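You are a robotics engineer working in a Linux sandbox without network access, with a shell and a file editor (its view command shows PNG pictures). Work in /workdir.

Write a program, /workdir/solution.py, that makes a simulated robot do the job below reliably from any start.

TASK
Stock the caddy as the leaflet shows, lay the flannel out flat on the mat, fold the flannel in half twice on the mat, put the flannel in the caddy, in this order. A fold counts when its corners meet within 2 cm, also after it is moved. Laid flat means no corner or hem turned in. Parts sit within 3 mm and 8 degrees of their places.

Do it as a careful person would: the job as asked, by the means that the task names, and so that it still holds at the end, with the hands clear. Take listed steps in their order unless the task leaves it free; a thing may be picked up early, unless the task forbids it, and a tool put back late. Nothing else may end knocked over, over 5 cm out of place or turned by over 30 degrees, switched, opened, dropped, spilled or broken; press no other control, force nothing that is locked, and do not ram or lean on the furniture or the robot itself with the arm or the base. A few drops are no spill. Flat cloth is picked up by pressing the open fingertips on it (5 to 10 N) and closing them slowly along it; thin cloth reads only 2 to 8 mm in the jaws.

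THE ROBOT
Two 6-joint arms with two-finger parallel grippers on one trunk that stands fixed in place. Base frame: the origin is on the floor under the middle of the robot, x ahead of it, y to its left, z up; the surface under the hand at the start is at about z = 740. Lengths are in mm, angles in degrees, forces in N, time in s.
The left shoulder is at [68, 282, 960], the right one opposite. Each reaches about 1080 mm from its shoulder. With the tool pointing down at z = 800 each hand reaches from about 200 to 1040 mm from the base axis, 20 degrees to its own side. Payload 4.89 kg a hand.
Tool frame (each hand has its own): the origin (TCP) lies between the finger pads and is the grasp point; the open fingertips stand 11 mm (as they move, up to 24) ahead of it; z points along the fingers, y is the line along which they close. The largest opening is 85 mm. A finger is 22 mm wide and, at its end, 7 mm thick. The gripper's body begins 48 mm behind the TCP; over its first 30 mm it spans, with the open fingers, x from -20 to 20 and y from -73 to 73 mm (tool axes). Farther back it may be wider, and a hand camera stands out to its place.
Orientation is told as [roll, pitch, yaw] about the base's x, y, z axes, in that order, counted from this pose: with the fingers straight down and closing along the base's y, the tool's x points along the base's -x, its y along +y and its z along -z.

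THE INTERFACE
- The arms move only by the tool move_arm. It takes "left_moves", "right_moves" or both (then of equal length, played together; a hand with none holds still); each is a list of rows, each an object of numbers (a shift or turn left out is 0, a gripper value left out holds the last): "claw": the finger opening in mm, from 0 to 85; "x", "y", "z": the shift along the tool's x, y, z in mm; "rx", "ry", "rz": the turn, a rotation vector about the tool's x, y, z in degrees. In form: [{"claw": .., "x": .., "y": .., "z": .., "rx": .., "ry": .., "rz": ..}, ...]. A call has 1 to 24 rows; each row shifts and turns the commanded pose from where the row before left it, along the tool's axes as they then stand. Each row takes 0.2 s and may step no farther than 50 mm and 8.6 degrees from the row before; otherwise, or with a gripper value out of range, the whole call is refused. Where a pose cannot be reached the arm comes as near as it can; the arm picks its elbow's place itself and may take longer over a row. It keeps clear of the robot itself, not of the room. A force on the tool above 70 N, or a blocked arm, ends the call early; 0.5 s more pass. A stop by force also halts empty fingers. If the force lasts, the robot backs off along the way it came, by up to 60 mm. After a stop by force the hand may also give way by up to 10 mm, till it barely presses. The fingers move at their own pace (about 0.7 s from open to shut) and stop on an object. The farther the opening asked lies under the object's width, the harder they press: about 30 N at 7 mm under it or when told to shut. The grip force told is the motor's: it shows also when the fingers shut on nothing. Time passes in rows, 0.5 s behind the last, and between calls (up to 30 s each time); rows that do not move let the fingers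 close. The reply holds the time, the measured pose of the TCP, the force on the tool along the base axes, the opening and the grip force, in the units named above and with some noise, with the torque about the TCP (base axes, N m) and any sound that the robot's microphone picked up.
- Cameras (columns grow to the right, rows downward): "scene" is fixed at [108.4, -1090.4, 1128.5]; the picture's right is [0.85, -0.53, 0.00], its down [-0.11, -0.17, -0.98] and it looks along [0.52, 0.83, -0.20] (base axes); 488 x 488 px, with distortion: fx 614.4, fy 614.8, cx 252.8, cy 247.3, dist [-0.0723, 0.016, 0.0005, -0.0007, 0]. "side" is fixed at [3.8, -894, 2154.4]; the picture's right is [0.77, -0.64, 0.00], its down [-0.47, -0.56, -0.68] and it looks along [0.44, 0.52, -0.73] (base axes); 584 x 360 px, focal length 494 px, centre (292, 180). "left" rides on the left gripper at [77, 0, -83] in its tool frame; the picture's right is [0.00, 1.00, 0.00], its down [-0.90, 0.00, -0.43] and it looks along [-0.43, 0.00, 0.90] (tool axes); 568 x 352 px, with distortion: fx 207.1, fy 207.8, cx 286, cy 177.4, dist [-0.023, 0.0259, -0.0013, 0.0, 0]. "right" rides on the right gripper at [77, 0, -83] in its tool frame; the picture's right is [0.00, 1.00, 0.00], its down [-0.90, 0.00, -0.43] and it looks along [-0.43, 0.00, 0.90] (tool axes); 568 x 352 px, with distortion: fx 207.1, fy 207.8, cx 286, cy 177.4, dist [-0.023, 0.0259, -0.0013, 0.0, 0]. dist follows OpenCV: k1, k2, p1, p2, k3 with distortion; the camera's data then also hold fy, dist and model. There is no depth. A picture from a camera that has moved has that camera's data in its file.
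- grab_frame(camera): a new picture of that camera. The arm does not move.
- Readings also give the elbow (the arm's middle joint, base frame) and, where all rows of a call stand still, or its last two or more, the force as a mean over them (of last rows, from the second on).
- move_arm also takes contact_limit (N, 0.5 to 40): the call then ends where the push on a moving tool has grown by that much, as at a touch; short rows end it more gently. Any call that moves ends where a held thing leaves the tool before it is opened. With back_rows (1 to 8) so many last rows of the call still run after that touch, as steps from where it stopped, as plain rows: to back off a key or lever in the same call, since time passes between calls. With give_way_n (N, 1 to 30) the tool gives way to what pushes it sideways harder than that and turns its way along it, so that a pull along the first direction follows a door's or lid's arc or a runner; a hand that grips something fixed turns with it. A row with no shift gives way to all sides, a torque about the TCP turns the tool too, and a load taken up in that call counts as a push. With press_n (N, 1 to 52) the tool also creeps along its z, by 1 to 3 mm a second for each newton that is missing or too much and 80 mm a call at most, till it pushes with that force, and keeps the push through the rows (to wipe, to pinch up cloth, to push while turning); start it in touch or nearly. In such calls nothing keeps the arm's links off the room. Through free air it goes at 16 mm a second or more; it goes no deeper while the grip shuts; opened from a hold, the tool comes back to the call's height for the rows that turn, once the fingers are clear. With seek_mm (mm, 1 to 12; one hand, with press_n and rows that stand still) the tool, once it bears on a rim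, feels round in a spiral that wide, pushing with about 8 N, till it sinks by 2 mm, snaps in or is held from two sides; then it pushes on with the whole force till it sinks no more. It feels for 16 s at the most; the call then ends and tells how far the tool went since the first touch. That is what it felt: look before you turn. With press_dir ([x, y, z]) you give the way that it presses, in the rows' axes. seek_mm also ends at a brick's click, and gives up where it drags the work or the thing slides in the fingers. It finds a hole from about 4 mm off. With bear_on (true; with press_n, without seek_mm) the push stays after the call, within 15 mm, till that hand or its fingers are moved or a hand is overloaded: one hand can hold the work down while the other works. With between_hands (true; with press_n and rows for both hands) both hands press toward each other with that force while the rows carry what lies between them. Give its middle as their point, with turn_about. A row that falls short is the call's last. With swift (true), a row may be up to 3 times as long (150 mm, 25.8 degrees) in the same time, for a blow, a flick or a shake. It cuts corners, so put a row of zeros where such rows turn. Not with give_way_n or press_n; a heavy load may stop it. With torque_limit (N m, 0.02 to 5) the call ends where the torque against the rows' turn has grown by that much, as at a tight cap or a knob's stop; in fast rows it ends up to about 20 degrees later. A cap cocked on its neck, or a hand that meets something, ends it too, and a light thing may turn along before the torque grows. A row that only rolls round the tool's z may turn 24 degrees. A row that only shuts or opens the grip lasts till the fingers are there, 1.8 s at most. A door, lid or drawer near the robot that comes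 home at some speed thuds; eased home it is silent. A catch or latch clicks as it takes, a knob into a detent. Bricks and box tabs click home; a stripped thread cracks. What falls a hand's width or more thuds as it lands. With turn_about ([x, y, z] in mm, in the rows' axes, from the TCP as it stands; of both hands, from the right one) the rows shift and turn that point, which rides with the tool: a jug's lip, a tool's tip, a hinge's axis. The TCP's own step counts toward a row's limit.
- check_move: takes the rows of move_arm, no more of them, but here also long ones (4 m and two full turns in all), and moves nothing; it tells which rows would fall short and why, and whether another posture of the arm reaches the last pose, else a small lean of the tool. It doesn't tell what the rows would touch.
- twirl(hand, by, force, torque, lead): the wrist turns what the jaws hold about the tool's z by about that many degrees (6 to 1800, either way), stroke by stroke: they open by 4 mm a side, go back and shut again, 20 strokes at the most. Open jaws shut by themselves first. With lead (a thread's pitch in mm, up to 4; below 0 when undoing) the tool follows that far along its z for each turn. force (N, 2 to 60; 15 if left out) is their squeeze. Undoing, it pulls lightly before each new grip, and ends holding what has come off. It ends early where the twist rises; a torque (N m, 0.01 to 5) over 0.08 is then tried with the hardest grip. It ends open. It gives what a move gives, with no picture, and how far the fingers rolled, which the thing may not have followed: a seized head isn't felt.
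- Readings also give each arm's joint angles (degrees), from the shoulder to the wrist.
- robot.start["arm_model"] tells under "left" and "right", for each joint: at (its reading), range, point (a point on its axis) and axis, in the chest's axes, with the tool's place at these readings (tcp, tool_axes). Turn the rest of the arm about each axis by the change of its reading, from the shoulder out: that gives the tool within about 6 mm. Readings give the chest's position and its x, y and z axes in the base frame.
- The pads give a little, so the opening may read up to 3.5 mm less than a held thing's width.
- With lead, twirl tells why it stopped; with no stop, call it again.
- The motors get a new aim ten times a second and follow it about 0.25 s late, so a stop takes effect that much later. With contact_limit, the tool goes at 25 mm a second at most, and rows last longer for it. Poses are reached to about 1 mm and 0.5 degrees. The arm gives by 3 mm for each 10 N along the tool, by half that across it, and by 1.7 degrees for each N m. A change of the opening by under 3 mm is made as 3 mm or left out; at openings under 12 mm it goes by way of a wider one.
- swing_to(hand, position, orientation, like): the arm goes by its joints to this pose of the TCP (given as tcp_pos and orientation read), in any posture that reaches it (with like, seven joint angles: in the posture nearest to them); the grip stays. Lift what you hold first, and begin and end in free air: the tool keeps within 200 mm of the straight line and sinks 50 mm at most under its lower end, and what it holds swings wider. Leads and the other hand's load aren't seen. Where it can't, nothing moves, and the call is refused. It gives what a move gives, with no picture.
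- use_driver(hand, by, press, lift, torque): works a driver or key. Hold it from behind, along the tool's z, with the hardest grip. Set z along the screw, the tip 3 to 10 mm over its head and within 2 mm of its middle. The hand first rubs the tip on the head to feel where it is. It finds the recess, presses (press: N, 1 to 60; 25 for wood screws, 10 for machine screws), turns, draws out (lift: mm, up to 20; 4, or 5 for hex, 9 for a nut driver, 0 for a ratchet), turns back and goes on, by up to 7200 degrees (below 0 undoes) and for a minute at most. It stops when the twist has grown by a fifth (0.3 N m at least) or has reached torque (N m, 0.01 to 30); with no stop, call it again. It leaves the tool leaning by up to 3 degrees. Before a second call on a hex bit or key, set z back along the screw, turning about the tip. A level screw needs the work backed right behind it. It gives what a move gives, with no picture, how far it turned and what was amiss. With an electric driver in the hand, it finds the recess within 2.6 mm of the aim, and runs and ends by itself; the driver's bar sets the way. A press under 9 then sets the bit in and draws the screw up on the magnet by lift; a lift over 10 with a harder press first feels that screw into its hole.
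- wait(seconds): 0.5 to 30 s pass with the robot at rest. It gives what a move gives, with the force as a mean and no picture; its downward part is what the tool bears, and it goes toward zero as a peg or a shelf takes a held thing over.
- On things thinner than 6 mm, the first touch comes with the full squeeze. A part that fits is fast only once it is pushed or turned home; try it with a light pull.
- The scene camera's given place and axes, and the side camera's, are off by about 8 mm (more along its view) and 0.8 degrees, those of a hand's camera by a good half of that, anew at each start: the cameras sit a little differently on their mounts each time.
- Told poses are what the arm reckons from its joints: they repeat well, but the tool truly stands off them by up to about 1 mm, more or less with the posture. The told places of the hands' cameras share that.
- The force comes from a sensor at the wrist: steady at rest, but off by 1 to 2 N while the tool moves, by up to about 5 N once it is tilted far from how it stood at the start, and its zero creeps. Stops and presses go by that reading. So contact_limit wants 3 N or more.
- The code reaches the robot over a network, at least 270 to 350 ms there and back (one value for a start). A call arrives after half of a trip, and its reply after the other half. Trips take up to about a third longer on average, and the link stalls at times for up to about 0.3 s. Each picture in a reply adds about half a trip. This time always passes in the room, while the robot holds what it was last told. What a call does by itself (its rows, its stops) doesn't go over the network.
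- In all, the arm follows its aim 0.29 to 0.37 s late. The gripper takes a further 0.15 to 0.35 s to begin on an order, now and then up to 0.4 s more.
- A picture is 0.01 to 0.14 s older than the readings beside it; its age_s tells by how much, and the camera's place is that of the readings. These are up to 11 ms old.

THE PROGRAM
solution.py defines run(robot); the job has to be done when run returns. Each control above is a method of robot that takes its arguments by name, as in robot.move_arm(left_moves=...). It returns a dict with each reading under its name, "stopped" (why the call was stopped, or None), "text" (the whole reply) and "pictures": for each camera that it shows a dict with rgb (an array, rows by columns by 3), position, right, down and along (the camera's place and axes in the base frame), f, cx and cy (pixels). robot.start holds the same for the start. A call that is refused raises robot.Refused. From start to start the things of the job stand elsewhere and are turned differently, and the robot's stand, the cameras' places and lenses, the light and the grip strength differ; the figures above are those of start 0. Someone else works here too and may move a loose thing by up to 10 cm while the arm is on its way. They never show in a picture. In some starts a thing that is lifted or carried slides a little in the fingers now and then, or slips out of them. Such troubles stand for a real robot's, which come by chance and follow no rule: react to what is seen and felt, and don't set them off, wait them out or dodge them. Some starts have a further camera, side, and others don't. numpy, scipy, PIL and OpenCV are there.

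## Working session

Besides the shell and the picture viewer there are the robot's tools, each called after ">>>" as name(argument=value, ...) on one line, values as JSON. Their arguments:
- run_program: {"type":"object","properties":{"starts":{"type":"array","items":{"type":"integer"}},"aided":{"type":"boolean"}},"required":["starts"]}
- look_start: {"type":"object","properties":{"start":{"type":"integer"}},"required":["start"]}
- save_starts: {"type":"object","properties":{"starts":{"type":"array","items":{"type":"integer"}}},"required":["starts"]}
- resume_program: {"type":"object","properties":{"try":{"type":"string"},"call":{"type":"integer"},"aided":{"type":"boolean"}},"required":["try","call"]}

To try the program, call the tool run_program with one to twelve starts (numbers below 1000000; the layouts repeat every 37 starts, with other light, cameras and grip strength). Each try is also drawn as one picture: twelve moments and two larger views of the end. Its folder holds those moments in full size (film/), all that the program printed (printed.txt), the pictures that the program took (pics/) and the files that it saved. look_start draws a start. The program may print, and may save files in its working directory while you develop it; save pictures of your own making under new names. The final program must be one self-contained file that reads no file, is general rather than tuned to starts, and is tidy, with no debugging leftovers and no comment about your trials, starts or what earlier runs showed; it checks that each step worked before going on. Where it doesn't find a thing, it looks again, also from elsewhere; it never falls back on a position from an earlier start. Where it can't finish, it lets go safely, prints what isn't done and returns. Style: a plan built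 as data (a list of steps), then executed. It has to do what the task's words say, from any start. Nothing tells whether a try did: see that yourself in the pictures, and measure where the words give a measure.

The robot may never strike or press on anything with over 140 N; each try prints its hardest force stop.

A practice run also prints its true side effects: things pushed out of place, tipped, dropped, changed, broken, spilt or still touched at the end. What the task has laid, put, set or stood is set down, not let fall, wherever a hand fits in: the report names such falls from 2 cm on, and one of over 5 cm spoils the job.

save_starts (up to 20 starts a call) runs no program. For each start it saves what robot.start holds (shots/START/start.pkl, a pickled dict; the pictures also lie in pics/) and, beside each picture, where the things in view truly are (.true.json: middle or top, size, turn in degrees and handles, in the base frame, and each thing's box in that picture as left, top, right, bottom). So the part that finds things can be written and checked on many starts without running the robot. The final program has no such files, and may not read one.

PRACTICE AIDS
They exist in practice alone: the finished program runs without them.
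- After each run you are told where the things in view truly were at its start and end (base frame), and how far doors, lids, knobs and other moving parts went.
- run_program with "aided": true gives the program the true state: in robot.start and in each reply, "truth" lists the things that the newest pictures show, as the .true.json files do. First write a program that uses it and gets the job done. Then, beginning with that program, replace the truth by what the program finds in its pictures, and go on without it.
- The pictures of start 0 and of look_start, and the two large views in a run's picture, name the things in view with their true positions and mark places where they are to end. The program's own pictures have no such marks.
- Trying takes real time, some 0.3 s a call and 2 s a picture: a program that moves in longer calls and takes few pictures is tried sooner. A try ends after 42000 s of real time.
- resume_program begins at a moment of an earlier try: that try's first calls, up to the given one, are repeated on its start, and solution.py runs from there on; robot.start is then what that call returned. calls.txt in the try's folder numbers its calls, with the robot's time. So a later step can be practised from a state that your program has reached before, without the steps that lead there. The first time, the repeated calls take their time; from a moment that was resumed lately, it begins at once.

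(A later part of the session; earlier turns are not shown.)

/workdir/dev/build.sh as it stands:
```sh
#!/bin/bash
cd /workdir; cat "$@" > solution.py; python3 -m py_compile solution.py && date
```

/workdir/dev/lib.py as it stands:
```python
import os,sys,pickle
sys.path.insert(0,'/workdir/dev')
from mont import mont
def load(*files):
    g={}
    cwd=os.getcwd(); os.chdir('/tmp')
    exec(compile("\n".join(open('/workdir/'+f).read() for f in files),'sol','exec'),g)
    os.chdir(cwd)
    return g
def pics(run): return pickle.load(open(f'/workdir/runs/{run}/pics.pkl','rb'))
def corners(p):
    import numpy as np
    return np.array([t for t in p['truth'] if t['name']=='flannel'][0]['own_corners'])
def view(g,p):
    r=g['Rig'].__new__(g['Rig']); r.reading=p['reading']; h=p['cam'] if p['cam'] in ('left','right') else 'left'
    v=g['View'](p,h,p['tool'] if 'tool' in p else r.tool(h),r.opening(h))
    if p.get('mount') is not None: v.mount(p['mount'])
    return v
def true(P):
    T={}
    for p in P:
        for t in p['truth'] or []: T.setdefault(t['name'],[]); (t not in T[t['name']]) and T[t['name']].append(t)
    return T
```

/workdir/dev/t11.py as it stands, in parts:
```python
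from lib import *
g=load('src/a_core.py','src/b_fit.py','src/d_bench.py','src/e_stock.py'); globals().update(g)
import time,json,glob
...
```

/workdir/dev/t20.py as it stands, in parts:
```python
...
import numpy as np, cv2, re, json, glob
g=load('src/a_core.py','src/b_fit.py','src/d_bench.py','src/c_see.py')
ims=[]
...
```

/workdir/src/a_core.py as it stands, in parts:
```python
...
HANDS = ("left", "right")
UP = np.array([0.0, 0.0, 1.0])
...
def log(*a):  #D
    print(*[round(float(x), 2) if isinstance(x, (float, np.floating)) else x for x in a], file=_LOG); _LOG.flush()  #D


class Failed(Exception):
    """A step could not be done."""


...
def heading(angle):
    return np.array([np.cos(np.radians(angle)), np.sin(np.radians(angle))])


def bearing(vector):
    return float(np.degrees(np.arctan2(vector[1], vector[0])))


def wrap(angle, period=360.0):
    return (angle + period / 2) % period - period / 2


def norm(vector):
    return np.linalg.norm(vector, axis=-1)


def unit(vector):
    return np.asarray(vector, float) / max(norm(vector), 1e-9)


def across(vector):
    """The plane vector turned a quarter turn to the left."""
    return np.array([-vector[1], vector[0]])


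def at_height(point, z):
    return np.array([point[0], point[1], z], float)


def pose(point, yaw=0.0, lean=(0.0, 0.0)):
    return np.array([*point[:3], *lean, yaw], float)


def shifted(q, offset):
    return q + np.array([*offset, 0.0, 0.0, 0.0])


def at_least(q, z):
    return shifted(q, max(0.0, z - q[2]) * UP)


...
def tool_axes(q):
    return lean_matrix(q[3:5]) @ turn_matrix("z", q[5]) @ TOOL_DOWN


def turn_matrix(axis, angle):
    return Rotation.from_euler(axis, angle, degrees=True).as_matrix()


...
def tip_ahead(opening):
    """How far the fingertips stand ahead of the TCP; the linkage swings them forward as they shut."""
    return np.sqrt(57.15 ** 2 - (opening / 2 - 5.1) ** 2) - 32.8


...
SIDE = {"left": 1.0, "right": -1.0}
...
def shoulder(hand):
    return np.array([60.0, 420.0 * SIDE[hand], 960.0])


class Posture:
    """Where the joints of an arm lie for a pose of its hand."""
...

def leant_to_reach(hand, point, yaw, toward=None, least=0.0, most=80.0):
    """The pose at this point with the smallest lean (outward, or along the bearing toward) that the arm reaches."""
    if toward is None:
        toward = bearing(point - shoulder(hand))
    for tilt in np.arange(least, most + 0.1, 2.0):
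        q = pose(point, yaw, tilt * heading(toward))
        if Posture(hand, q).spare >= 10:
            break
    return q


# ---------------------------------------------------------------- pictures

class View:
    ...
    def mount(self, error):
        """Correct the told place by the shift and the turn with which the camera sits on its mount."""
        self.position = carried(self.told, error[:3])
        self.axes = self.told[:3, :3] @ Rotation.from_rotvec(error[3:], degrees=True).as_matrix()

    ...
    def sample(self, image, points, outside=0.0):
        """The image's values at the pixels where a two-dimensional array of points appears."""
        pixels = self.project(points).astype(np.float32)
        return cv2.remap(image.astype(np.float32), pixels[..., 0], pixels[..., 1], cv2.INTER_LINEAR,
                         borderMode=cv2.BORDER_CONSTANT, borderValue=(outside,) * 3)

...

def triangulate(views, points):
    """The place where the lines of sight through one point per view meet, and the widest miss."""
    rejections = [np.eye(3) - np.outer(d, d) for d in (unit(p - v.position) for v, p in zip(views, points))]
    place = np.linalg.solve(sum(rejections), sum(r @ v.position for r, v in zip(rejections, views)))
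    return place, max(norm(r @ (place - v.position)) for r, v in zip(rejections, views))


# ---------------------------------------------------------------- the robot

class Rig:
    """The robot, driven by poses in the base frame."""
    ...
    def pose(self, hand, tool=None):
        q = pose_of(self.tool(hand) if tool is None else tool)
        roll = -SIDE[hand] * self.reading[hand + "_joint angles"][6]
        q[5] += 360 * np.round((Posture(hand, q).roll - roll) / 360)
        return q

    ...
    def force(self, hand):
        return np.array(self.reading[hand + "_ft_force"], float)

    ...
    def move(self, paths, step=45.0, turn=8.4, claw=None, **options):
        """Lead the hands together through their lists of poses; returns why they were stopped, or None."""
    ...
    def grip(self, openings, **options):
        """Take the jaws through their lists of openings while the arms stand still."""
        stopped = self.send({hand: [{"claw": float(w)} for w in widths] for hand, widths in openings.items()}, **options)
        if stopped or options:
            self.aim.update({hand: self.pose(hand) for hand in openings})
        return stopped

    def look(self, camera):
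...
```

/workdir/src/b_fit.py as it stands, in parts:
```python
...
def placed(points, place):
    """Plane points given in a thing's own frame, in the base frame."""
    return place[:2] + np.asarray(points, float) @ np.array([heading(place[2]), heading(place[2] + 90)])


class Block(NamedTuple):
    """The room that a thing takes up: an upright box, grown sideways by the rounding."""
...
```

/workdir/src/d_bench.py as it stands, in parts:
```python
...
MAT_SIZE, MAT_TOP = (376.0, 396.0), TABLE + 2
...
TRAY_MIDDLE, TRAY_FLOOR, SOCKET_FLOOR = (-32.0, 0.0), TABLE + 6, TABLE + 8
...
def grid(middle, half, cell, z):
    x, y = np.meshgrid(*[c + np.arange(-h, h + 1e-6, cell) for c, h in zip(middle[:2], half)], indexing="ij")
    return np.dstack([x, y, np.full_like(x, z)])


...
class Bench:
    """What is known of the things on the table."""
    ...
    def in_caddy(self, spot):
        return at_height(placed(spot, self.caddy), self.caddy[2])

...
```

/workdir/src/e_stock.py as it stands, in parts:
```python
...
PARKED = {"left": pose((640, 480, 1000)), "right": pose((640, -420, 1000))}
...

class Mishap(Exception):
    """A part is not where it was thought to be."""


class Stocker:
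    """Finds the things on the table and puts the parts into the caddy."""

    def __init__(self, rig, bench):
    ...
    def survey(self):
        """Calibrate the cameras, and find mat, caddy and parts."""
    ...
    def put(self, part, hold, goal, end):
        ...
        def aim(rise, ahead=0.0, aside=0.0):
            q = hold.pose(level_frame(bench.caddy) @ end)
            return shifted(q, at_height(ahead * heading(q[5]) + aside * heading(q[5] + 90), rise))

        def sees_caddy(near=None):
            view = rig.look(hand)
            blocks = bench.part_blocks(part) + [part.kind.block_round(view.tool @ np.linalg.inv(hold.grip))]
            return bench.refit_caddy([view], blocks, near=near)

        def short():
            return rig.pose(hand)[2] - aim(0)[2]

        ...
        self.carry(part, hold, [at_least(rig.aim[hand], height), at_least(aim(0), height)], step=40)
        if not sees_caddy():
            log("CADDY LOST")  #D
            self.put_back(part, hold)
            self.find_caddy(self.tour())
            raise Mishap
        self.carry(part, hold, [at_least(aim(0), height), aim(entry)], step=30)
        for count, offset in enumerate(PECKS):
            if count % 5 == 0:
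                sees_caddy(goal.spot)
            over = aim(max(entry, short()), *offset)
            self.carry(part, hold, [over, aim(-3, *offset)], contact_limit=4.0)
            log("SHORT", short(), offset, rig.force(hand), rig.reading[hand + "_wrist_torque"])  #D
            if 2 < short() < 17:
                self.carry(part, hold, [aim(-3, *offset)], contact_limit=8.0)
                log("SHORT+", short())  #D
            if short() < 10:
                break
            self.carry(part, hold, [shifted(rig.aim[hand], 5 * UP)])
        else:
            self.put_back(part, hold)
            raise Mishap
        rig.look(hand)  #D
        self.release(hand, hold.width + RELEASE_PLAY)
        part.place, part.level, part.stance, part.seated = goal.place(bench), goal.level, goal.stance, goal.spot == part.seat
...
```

View /workdir/v/a.png

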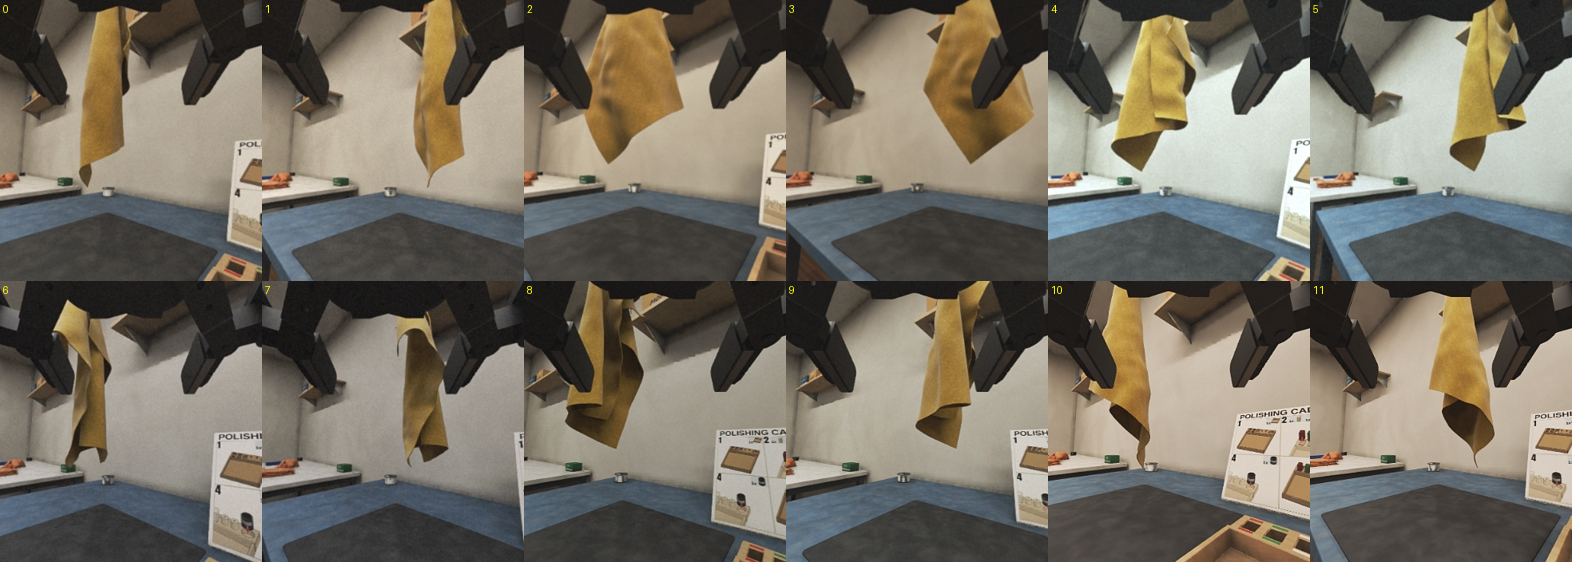

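```bash
cd /workdir && python3 - <<'E'
import re
p='src/a_core.py'; s=open(p).read()
old=s[s.index('def leant_to_reach'):s.index('# ---------------------------------------------------------------- pictures')]
new='''def leant_to_reach(hand, point, yaw, ahead=0.0, toward=None, least=0.0):
    """The pose with this point so far ahead of the TCP, and with the smallest lean that the arm reaches.

    It leans away from the shoulder, or else along the bearing toward."""
    if toward is None:
        toward = bearing(point - shoulder(hand))
    for tilt in np.arange(least, 75.0, 2.0):
        q = pose(point, yaw, tilt * heading(toward))
        q = shifted(q, -ahead * tool_axes(q)[:, 2])
        if Posture(hand, q).spare >= 10:
            break
    return q


'''
s=s.replace(old,new); open(p,'w').write(s)

p='src/e_stock.py'; s=open(p).read()
old=s[s.index('PECKS = '):s.index('class Mishap')]
s=s.replace(old,'''PECKS = ((0, 0), (2.4, 0), (-2.4, 0), (0, 2), (0, -2), (0, 0), (4.8, 0), (-4.8, 0))
RING = np.vstack([1.1 * heading(np.arange(0, 361, 45)).T, (0, 0)])


''')
old=s[s.index('            if count % 5 == 0:'):s.index('            if 2 < short() < 17:')]
s=s.replace(old,'''            if count % 5 == 0:
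                sees_caddy(goal.spot)
            over = aim(max(entry, short()), *offset)
            self.carry(part, hold, [over, aim(-3, *offset)], contact_limit=4.0)
            log("SHORT", short(), offset, rig.force(hand), rig.reading[hand + "_wrist_torque"])  #D
            if short() > 10:
                self.carry(part, hold, [aim(short(), *spot) for spot in RING + offset], press_n=5.0, press_dir=downward(over))
                log("SHORT ring", short())  #D
''')
open(p,'w').write(s)

p='src/a_core.py'; s=open(p).read()
s=s.replace('''def turn_matrix(axis, angle):''','''def downward(q):
    """The downward direction in the tool's axes."""
    return (-tool_axes(q)[2]).tolist()


def turn_matrix(axis, angle):''')
open(p,'w').write(s)
E
cat > src/c_see.py <<'E'


# ---------------------------------------------------------------- seeing the flannel

CLOTH, LAYER = 300.0, 3.0


def cloth_mask(view):
    """The pixels that show the yellow flannel."""
    rgb = cv2.GaussianBlur(view.rgb, (0, 0), 0.7)
    red, green, blue = np.moveaxis(np.log(rgb + 4), -1, 0)
    amount = (rgb[..., 0] + rgb[..., 1]) / 2 - rgb[..., 2]
    mask = ((green - blue) - 0.6 * np.abs(red - green) > 0.38) & (amount > 12)
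    inner = ndimage.binary_erosion(mask, iterations=2)
    return inner | (mask & (amount > 0.45 * ndimage.maximum_filter(amount, 5)))


def patch_edge(patch, points, least=600):
    """The points along the edge of the largest patch; none if it is too small."""
    contours = cv2.findContours(patch.astype(np.uint8), cv2.RETR_EXTERNAL, cv2.CHAIN_APPROX_NONE)[0]
    best = max(contours, key=cv2.contourArea, default=None)
    if best is None or cv2.contourArea(best) < least:
        raise Mishap
    return points[best[:, 0, 1], best[:, 0, 0]]


def lying_outline(view, middle, half):
    """The outline of the flannel on the level plane through middle, as plane points."""
    points = grid(middle, (half, half), 1.0, middle[2])
    return patch_edge(ndimage.binary_opening(view.sample(cloth_mask(view), points) > 0.5), points)[:, :2]


def hanging_outline(view, backdrop, top):
    """The outline of the flannel that hangs from top, on the upright plane that faces the camera."""
    sideways = at_height(across(unit((top - view.position)[:2])), 0)
    points = top + grid((0, -290), (130, 170), 1.0, 0.0)[..., :2] @ np.array([sideways, UP])
    yellow, was_yellow = (picture.sample(cloth_mask(picture), points) > 0.5 for picture in (view, backdrop))
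    blue, was_blue = (picture.sample(cv2.GaussianBlur(picture.rgb[..., 2], (0, 0), 0.5), points) for picture in (view, backdrop))
    darkened = blue + 8 < 0.7 * ndimage.minimum_filter(was_blue, 3)
    return patch_edge(darkened | (yellow & ~ndimage.binary_dilation(was_yellow, iterations=2)), points), sideways


def extreme(points, direction, band=1.5):
    reach = points @ direction
    return points[reach > reach.max() - band].mean(axis=0)


def area(outline):
    return cv2.contourArea(outline.astype(np.float32))


class Corner(NamedTuple):
    """A corner of the flannel, the direction of one of its hems, and the direction into the cloth across that hem."""
    point: np.ndarray
    along: np.ndarray
    inward: np.ndarray

    def refound(self, outline, reach=45.0):
        """The same corner on this outline."""
        near = outline[norm(outline - self.point) < reach]
        if len(near) < 40:
            raise Mishap
        axes = np.array([self.along, self.inward])
        tip = extreme(near, -self.along - self.inward)
        s, t = axes @ (outline[norm(outline - tip) < 50] - tip).T
        hem, end = (s > 5) & (s < 22) & (t < s), (t > 4) & (t < 16) & (s < t)
        if hem.sum() < 5 or end.sum() < 5:
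            return self._replace(point=tip)
        return self._replace(point=tip + np.array([np.median(s[end]), np.median(t[hem])]) @ axes)


def hem_corners(outline, outward):
    """The corners at both ends of the hem that faces this way, from the right to the left as seen from the robot."""
    ends = sorted((extreme(outline, outward + side * across(outward)) for side in (1, -1)), key=lambda point: point.sum())
    along = unit(ends[1] - ends[0])
    inward = -across(along) * np.sign(across(along) @ outward)
    return [Corner(ends[0], along, inward), Corner(ends[1], -along, inward)]


def flaws(outline, size):
    """By how much a rectangle of this size and the outline differ: at its worst corner, along its hems, and in its sides."""
    box = cv2.minAreaRect(outline.astype(np.float32))
    sides = [np.array([*heading(box[2] + 90 * k)]) for k in range(4)]
    corners = np.array([extreme(outline, a + b) for a, b in zip(sides, np.roll(sides, -1, axis=0))])
    lengths = norm(corners - np.roll(corners, 1, axis=0))
    polygon = corners.astype(np.float32)
    hems = max(abs(cv2.pointPolygonTest(polygon, (float(x), float(y)), True)) for x, y in outline[::3])
    return corners, lengths, hems
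E
cat > src/f_fold.py <<'E'


# ---------------------------------------------------------------- handling the flannel

FINGERTIPS = tip_ahead(0.0)
HANG_HEIGHT, GRAB_TILT, CORNER_BITE = 1270.0, 68.0, 13.0
HEM_BITE, MAT_MARGIN, FULL_REACH = 11.0, 14.0, 1088.0
STIFFNESS = 0.75


def held_at(hand, point, yaw, least=0.0):
    return leant_to_reach(hand, np.asarray(point, float), yaw, FINGERTIPS, least=least)


def sidelong(point, azimuth, back=0.0):
    """The pose of a hand that points at the point from the side."""
    return pose(point - back * at_height(heading(azimuth), 0), azimuth, GRAB_TILT * heading(azimuth))


class Folder:
    """Spreads the flannel, folds it and puts it away."""

    def __init__(self, rig, bench):
        self.rig, self.bench = rig, bench
        self.backdrop = None

    def on_mat(self, ahead, aside, rise=0.0):
        return at_height(placed((ahead, aside), self.bench.mat), MAT_TOP + rise)

    def direction(self, angle):
        return heading(self.bench.mat[2] + angle)

    def fingertips(self, hand):
        q = self.rig.aim[hand]
        return q[:3] + FINGERTIPS * tool_axes(q)[:, 2]

    def overview(self, layers=1, right=None):
        """The flannel's outline on the mat, seen from above by the left hand."""
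        rig = self.rig
        paths = {"left": [at_least(rig.aim["left"], 880), leant_to_reach("left", self.on_mat(-35, 0, 370), 0.0)]}
        if right is not None:
            paths["right"] = [at_least(rig.aim["right"], 880), right]
        rig.move(paths, claw=dict.fromkeys(paths, 85))
        return lying_outline(rig.look("left"), self.on_mat(0, 0, layers * LAYER), 300)

    def carry(self, paths, **options):
        """Move the hands, and make sure that they still hold the flannel."""
        stopped = self.rig.move(paths, **options)
        if min(self.rig.opening(hand) for hand in paths) < 0.7:
            log("LOST", stopped)  #D
            raise Mishap

    def let_go(self, hands, opening=30.0):
        rig = self.rig
        rig.grip({hand: [opening] for hand in hands})
        rig.move({hand: [shifted(rig.aim[hand], 60 * UP)] for hand in hands}, step=30)

    def pinch_pose(self, hand, corner, bite, level, yaw):
        """The pose from which one finger presses on the hem, by the corner, and the other on the ground beside it."""
        opening = bite + 13
        point = at_height(corner.point + 9 * corner.along + (bite - opening / 2) * corner.inward, level)
        toward = bearing(corner.along * np.sign(corner.along @ (point - shoulder(hand))[:2]))
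        return leant_to_reach(hand, point, yaw + wrap(bearing(corner.along) - yaw, 180), tip_ahead(opening) + 5, toward)

    def pinch(self, corners, yaws, layers=1, bite=HEM_BITE):
        """Look closely at the corners, one for each hand, and pinch their hems."""
        rig, level, corners = self.rig, MAT_TOP + layers * LAYER, dict(corners)

        def poses(rise):
            return {hand: shifted(self.pinch_pose(hand, corner, bite, level, yaws[hand]), rise * UP) for hand, corner in corners.items()}

        rig.move({hand: [at_least(q, 900), q] for hand, q in poses(55).items()}, claw=dict.fromkeys(corners, 85))
        for hand, corner in corners.items():
            corners[hand] = corner.refound(lying_outline(rig.look(hand), at_height(corner.point, level), 90))
            log("corner", hand, corner.point, corners[hand].point, bearing(corner.along))  #D
        rig.move({hand: [shifted(q, 45 * UP), shifted(q, 35 * UP), shifted(q, 25 * UP), shifted(q, 12 * UP), q] for hand, q in poses(0).items()},
                 claw=dict.fromkeys(corners, bite + 13))
        rig.grip({hand: (bite + 13) * np.array([1, 1, 1, 0.5, 0, 0]) for hand in corners}, press_n=7.0)
        for hand in corners: rig.look(hand)  #D
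        self.carry({hand: [shifted(rig.aim[hand], 12 * UP)] for hand in corners})
        return corners

    # -- spreading

    def hang_point(self):
        local = Block(self.bench.mat, MAT_SIZE, 0).local(np.array([690.0, 260.0]))
        return at_height(self.on_mat(*np.clip(local, 55 - np.array(MAT_SIZE) / 2, np.array(MAT_SIZE) / 2 - 55)), HANG_HEIGHT)

    def watch_pose(self):
        top = self.hang_point()
        return sidelong(at_height(top, 925), bearing(top - shoulder("right")), 170)

    def lift_heap(self):
        """Take the heap at a point that sticks out, but not at its very ends, which are likely to be corners."""
        rig = self.rig
        outline = self.overview(right=self.watch_pose())
        self.backdrop = rig.look("right")
        rig.move({"right": [shifted(rig.aim["right"], (-60, -220, 40))]})
        tips = cv2.approxPolyDP(cv2.convexHull(outline.astype(np.float32)), 5, True)[:, 0].astype(float)
        gaps = norm(tips[:, None] - tips)
        ends = np.unravel_index(gaps.argmax(), gaps.shape)
        tip = tips[np.argmax(norm(tips - outline.mean(axis=0)) - 100 * (gaps[list(ends)].min(axis=0) < 35))]
        inward = unit(outline[norm(outline - tip) < 30].mean(axis=0) - tip)
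        log("heap", tips[list(ends)].tolist(), tip, inward)  #D
        q = self.pinch_pose("left", Corner(tip - 9 * across(inward), across(inward), inward), 18, MAT_TOP + LAYER, 0.0)
        rig.move({"left": [shifted(q, 70 * UP)]})
        outline = lying_outline(rig.look("left"), at_height(tip, MAT_TOP + LAYER), 90)
        near = outline[norm(outline - tip) < 30]
        if len(near) < 20:
            raise Mishap
        q = shifted(q, at_height(extreme(near, -inward) - tip, 0))
        rig.move({"left": [shifted(q, 60 * UP), shifted(q, 45 * UP), shifted(q, 30 * UP)]}, claw={"left": 31})
        rig.move({"left": [q]}, contact_limit=5.0)
        rig.grip({"left": 31 * np.array([1, 1, 1, 0.5, 0, 0])}, press_n=7.0, press_dir=downward(q))
        rig.look("left")  #D
        self.carry({"left": [shifted(rig.aim["left"], 40 * UP)]})
        self.carry({"left": [shifted(rig.aim["left"], 220 * UP), held_at("left", self.hang_point(), -60.0)]})
        rig.move({"right": [self.watch_pose()]})

    def sight_tail(self, top):
        """The lowest tip of the hanging flannel, and its middle and its width a little above that tip."""
        view = self.rig.look("right")
        outline, sideways = hanging_outline(view, self.backdrop, top)
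        tip = extreme(outline, -UP)
        level = outline[(np.abs(outline[:, 2] - tip[2] - CORNER_BITE) < 0.7) & (norm(outline - tip) < 45)]
        if len(level) == 0:
            raise Mishap
        ends = extreme(level, sideways, 0.5), extreme(level, -sideways, 0.5)
        return view.position, np.mean(ends, axis=0), norm(ends[0] - ends[1])

    def take_lowest_corner(self):
        """Turn the hanging flannel until its lowest corner is edge-on to the right hand, and grasp that; returns the length between the hands."""
        rig, top, hung = self.rig, self.fingertips("left"), self.rig.aim["left"]
        azimuth, eyes, middles, widths = rig.aim["right"][5], [], [], []

        def turn_to(yaw):
            self.carry({"left": [held_at("left", top, yaw)] * 5}, turn=12)

        def turned(point, angle):
            return top + turn_matrix("z", angle) @ (point - top)

        for yaw in (-60.0, 0.0, 60.0):
            turn_to(yaw)
            eye, middle, width = self.sight_tail(top)
            eyes.append(turned(eye, -yaw)), middles.append(turned(middle, -yaw)), widths.append(width)
        bite, miss = triangulate(eyes, middles)
        angles = np.arange(0.0, 180.0, 2.0)
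        shown = np.abs(np.sin(np.radians(angles[:, None] - [bearing(bite - eye) for eye in eyes])))
        plane = angles[np.argmax(shown @ (np.array(widths) - 2) / norm(shown))]
        log("tail", bite - top, miss, widths, plane, norm(bite - top))  #D
        yaw = wrap(azimuth - plane, 180)
        turn_to(yaw)
        bite = turned(bite, yaw)
        eye, middle, width = self.sight_tail(top)
        seen = eye + unit(middle - eye) * norm(bite - eye)
        log("tail again", seen - bite, width)  #D
        q = sidelong(seen, azimuth)
        q = shifted(q, -10 * tool_axes(q)[:, 2])
        rig.move({"right": [shifted(q, -75 * at_height(heading(azimuth), 0)), q, q]}, step=30, claw={"right": 50})
        rig.look("right")  #D
        rig.grip({"right": [0]})
        rig.look("right")  #D
        self.carry({"right": [shifted(q, 20 * UP)]})
        return norm(seen - top)

    def holding(self, ahead, rise, span, yaws, least=(0.0, 0.0)):
        """The poses in which the hands hold a hem across the mat, from its right edge on."""
        aside = MAT_MARGIN + 10 - MAT_SIZE[1] / 2
        return {hand: held_at(hand, self.on_mat(ahead, aside + span * (hand == "left"), rise), yaws[hand], tilt) for hand, tilt in zip(HANDS, least)}

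    def stretch(self, poses):
        """Widen the span until the hem is just taut; poses(span) tells where the hands are."""
        rig, along = self.rig, at_height(self.direction(90), 0)
        for span in np.arange(250.0, 310.0, 5.0):
            self.carry({hand: [q] * 3 for hand, q in poses(span).items()})
            pull = (rig.force("right") - rig.force("left")) @ along / 2
            if span == 250:
                slack = pull
            log("stretch", span, pull - slack)  #D
            if pull - slack > 0.8:
                return span - (pull - slack - 0.8) / STIFFNESS
        return span

    def lay(self, depth, span, yaws, end, rise):
        """Swing the hanging flannel out over the mat and draw it back down, so that it settles behind the held hem."""
        start = end + depth + 20
        while norm((self.on_mat(start, MAT_MARGIN + 10 - MAT_SIZE[1] / 2) - shoulder("right"))[:2]) > FULL_REACH:
            start -= 2
        tilts = [norm(q[3:5]) for q in self.holding(start, depth + 15, 280, yaws).values()]

        def ready(width):
            return self.holding(start - 130, depth + 40, width, yaws, tilts)

        if span is None:
            self.carry({hand: [q] for hand, q in ready(250).items()}, step=35)
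            span = self.stretch(ready)
        self.carry({hand: [q] * 6 for hand, q in ready(span).items()}, step=35)
        self.rig.look("scene")  #D
        way = [self.holding(start, depth + 15, span, yaws, tilts), self.holding(start - 70, depth - 75, span, yaws, 0.8 * np.array(tilts)),
               self.holding(end + 50, 45, span, yaws), self.holding(end, rise, span, yaws)]
        log("lay", start - end, span, tilts)  #D
        self.carry({hand: [poses[hand] for poses in way] for hand in HANDS}, step=46)

    def next_corner(self, outline):
        """The corner at the far end of the hem that runs out from the right hand on its right."""
        held = self.fingertips("right")[:2]
        reach = norm(outline - held)
        first = min(bearing(point - held) for point in outline[(reach > 170) & (reach < 320)])
        tip = extreme(outline[reach < 325], heading(first - 45))
        hem = outline[(np.abs(norm(outline - tip) - 60) < 3) & ((outline - tip) @ heading(first) < -30)]
        along = unit(extreme(hem, heading(first - 90)) - tip) if len(hem) else -heading(first)
        log("next", tip, norm(tip - held), first, bearing(-along))  #D
        return Corner(tip, along, -across(along))

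    def spread(self):
        rig, near = self.rig, MAT_MARGIN + HEM_BITE - MAT_SIZE[0] / 2
        self.lift_heap()
        length = self.take_lowest_corner()
        yaws = {"left": rig.aim["left"][5], "right": 50.0}
        self.lay(240, length - 8, yaws, near - 25, 20)
        self.let_go(["left"], 45)
        corner = self.next_corner(self.overview())
        self.pinch({"left": corner}, {"left": 30.0})
        held, taken = self.fingertips("right"), self.fingertips("left")
        self.carry({"right": [held_at("right", held + (15, 5, 120), 50.0), held_at("right", held + (40, 20, 300), 50.0)],
                    "left": [held_at("left", taken + (-25, 0, 130), rig.aim["left"][5]), held_at("left", held + (110, 255, 310), 75.0)]}, step=35)
        self.lay(290, None, {"left": 90.0, "right": 50.0}, near, 8)
        for hand in HANDS: rig.look(hand)  #D
        self.let_go(HANDS)
        outline = self.overview(right=CLEAR)
        log("FLAT", area(outline) / CLOTH ** 2, *flaws(outline, None))  #D

    # -- folding

    def fold(self, angle, layers, yaws):
        """Take the hem that faces away from the angle, and lay it on the one opposite."""
        rig, way = self.rig, self.direction(angle)
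        bite, level = HEM_BITE + 6 * (layers - 1), MAT_TOP + layers * LAYER
        outline = self.overview(layers, CLEAR)
        taken = self.pinch(zip(HANDS[::-1], hem_corners(outline, -way)), yaws, layers, bite)
        grips = {hand: self.fingertips(hand)[:2] for hand in HANDS}
        span = norm(grips["left"] - grips["right"])
        middle, along = np.mean(list(grips.values()), axis=0), np.abs(across(way))
        crease = (self.bench.mat[:2] - middle) @ way + MAT_MARGIN - np.abs(self.direction(0) @ way) * MAT_SIZE[0] / 2 - np.abs(self.direction(90) @ way) * MAT_SIZE[1] / 2

        def holding(middle, along, rise):
            return {hand: held_at(hand, at_height(middle + SIDE[hand] * span / 2 * along, level + rise),
                                  yaws[hand] + wrap(bearing(along) - yaws[hand], 180)) for hand in HANDS}

        def follow(*stations, **options):
            self.carry({hand: [poses[hand] for poses in stations] for hand in HANDS}, **options)

        def targets(guesses):
            found = {hand: guesses[hand].refound(lying_outline(rig.look(hand), at_height(guesses[hand].point, level), 110), 70) for hand in HANDS}
            log("targets", *[found[hand].point for hand in HANDS], *[found[hand].point - guesses[hand].point for hand in HANDS])  #D
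            ends = [found[hand].point for hand in HANDS]
            line = unit(ends[0] - ends[1])
            return found, np.mean(ends, axis=0), line, across(line) * np.sign(across(line) @ way)

        follow(holding(middle + crease * way, along, 80), holding(middle + crease * way, along, 195), step=25)
        guesses = {hand: Corner(middle + (crease + 150) * way + SIDE[hand] * (span / 2 + 9) * along, -SIDE[hand] * along, -way) for hand in HANDS}
        guesses, goal, along, way = targets(guesses)
        follow(holding(goal - 150 * way, along, 140), holding(goal - 60 * way, along, 48), step=25)
        guesses, goal, along, way = targets(guesses)
        follow(holding(goal - 35 * way, along, 22), holding(goal - bite * way, along, 4 + layers * LAYER), step=15)
        for hand in HANDS: rig.look(hand)  #D
        self.let_go(HANDS)
        for hand in HANDS: rig.look(hand)  #D

    def stow(self):
        rig, bench, yaws = self.rig, self.bench, {"left": -90.0, "right": 90.0}
        outline = self.overview(4, CLEAR)
        log("FOLDED", *flaws(outline, None))  #D
        self.pinch(zip(HANDS[::-1], hem_corners(outline, self.direction(0))), yaws, 4, 24.0)
        grips = {hand: self.fingertips(hand) for hand in HANDS}
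        span = norm(grips["left"] - grips["right"])
        self.carry({hand: [held_at(hand, grips[hand] + (-20, 0, 90), yaws[hand]), held_at(hand, grips[hand] + (-70, 0, 200), yaws[hand])] for hand in HANDS}, step=25)

        def over_tray(ahead, rise):
            return {hand: held_at(hand, at_height(bench.in_caddy(np.add(TRAY_MIDDLE, (ahead, SIDE[hand] * span / 2))), TRAY_FLOOR + rise), yaws[hand]) for hand in HANDS}

        self.carry({hand: [q] * 4 for hand, q in over_tray(80, 210).items()}, step=25)
        rig.look("scene")  #D
        way = [over_tray(85, 135), over_tray(40, 100), over_tray(-25, 40), over_tray(-52, 14)]
        self.carry({hand: [poses[hand] for poses in way] for hand in HANDS}, step=20)
        self.let_go(HANDS, 36)
        rig.move({"left": [at_least(rig.aim["left"], 950), PARKED["left"]], "right": [at_least(rig.aim["right"], 950), pose(at_height(bench.in_caddy(TRAY_MIDDLE), 950))]}, claw=dict.fromkeys(HANDS, 85))
        rig.look("right")


CLEAR = pose((600, -120, 950))
E
python3 - <<'E'
p='/workdir/src/a_core.py'; s=open(p).read()
old=s[s.index('def triangulate'):s.index('# ---------------------------------------------------------------- the robot')]
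s=s.replace(old,'''def triangulate(eyes, points):
    """The place where the lines from the eyes through the points meet, and the widest miss."""
    rejections = [np.eye(3) - np.outer(d, d) for d in (unit(point - eye) for eye, point in zip(eyes, points))]
    place = np.linalg.solve(sum(rejections), sum(r @ eye for r, eye in zip(rejections, eyes)))
    return place, max(norm(r @ (place - eye)) for r, eye in zip(rejections, eyes))


''')
s=s.replace('''class Failed(Exception):
    """A step could not be done."""
''','''class Mishap(Exception):
    """A thing is not where it was thought to be; a new look and a new try may help."""


class Failed(Exception):
    """A step could not be done."""
''')
open(p,'w').write(s)
p='/workdir/src/e_stock.py'; s=open(p).read()
s=s.replace('''class Mishap(Exception):
    """A part is not where it was thought to be."""


''','')
open(p,'w').write(s)
E
cat > dev/exp5.py <<'E'


def run(robot):
    rig, bench = Rig(robot), Bench()
    stocker, folder = Stocker(rig, bench), Folder(rig, bench)
    try:
        stocker.survey()
        folder.spread()
        folder.fold(90, 1, {"left": 0.0, "right": 0.0})
        folder.fold(0, 2, {"left": -90.0, "right": 90.0})
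        folder.stow()
    except Mishap:
        import traceback
        log("MISHAP", " < ".join(f"{f.name}:{f.lineno}" for f in traceback.extract_tb(__import__("sys").exc_info()[2])))
        rig.look("scene")
    finally:
        pickle.dump(_PICS, open("pics.pkl", "wb"))
E
dev/build.sh src/a_core.py src/b_fit.py src/d_bench.py src/c_see.py src/e_stock.py src/f_fold.py dev/exp5.py
```

```text
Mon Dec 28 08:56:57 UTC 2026
```

```bash
cd /workdir && sed -i 's/\] \* 5}, turn=12)/] * 5})/' src/f_fold.py && dev/build.sh src/a_core.py src/b_fit.py src/d_bench.py src/c_see.py src/e_stock.py src/f_fold.py dev/exp5.py && cd dev && cat > t22.py <<'E'
from lib import *
import numpy as np, time
g=load('src/a_core.py','src/b_fit.py','src/d_bench.py','src/c_see.py','src/e_stock.py','src/f_fold.py')
P=pics('011_start1'); m=np.array([7.46, 2.62, -0.79, 0.47, -0.32, 0.49])
v=view(g,P[17]); v.mount(m); t=time.time()
o=g['lying_outline'](v,np.array([831,304,745.]),300)
print(time.time()-t,g['area'](o)/9e4,g['flaws'](o,None),corners(P[17]))
cs=g['hem_corners'](o,np.array([1.,0])); print(cs)
v=view(g,P[4]); v.mount(m)
print(cs[0].refound(g['lying_outline'](v,np.array([*cs[0].point,745.]),90)),corners(P[4]))
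# reach checks
class B: pass
for mat in ((783,205,0),(833,405,0),(833,255,0),(783,405,0)):
    b=B(); b.mat=np.array(mat,float); f=g['Folder'](None,b)
    print(mat,f.hang_point(),g['held_at']('left',f.hang_point(),0),f.watch_pose(),g['Posture']('right',f.watch_pose()).spare, g['leant_to_reach']('left',f.on_mat(-35,0,370),0))
    st=147
    while g['norm']((f.on_mat(st,-174)-g['shoulder']('right'))[:2])>1088: st-=2
    h=f.holding(st,305,280,{'left':90,'right':50}); print('  ',st+163,h,g['Posture']('right',h['right']).spare)
E
python3 t22.py
```

```text
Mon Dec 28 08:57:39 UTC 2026
0.04772186279296875 1.0427166666666667 (array([[949.3, 423.3],
       [658.7, 423.3],
       [656.3, 115.1],
       [950.8, 122.2]]), array([301.1, 290.7, 308.2, 294.6]), 11.26204020070005) [[653. 112. 743.]
 [665. 419. 766.]
 [951. 423. 752.]
 [953. 132. 754.]]
[Corner(point=array([950.8, 122.2]), along=array([-0.,  1.]), inward=array([-1., -0.])), Corner(point=array([949.3, 423.3]), along=array([ 0., -1.]), inward=array([-1., -0.]))]
Corner(point=array([949.9, 126.2]), along=array([-0.,  1.]), inward=array([-1., -0.])) [[640. 123. 743.]
 [652. 427. 765.]
 [941. 433. 752.]
 [953. 128. 749.]]
(783, 205, 0) [ 690.  260. 1270.] [ 690.   260.  1294.1    0.     0.     0. ] [574.5 135.3 925.   46.2  49.9  47.2] 278.3544106363321 [ 748.  205. 1112.    0.    0.    0.]
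   310 {'left': array([ 926.7,  311.4, 1070.9,    7.9,   -1. ,   90. ]), 'right': array([ 919.9,   25.8, 1068.3,   24.9,   12.9,   50. ])} 12.45540319393649
(833, 405, 0) [ 700.  262. 1270.] [ 700.   262.  1294.1    0.     0.     0. ] [583.7 138.  925.   46.5  49.6  46.8] 286.9176465920565 [ 798.  405. 1112.    0.    0.    0.]
   260 {'left': array([ 926.7,  510.7, 1070.9,    8. ,    0.8,   90. ]), 'right': array([ 913.3,  218.5, 1059.1,   48. ,   35.9,   50. ])} 10.7178131852977
(833, 255, 0) [ 700.  260. 1270.] [ 700.   260.  1294.1    0.     0.     0. ] [583.5 136.2 925.   46.6  49.5  46.7] 285.41152605852596 [ 798.  255. 1112.    0.    0.    0.]
   310 {'left': array([ 973.4,  361.4, 1070.2,   16. ,   -1. ,   90. ]), 'right': array([ 964.8,   72.7, 1063.8,   40.4,   22. ,   50. ])} 15.865510330182929
(783, 405, 0) [ 690.  262. 1270.] [ 690.   262.  1294.1    0.     0.     0. ] [574.6 137.1 925.   46.1  49.9  47.3] 279.87300376044385 [ 748.  405. 1112.    0.    0.    0.]
   310 {'left': array([ 926.7,  510.7, 1070.9,    8. ,    0.8,   90. ]), 'right': array([ 913.3,  218.5, 1059.1,   48. ,   35.9,   50. ])} 10.7178131852977
```

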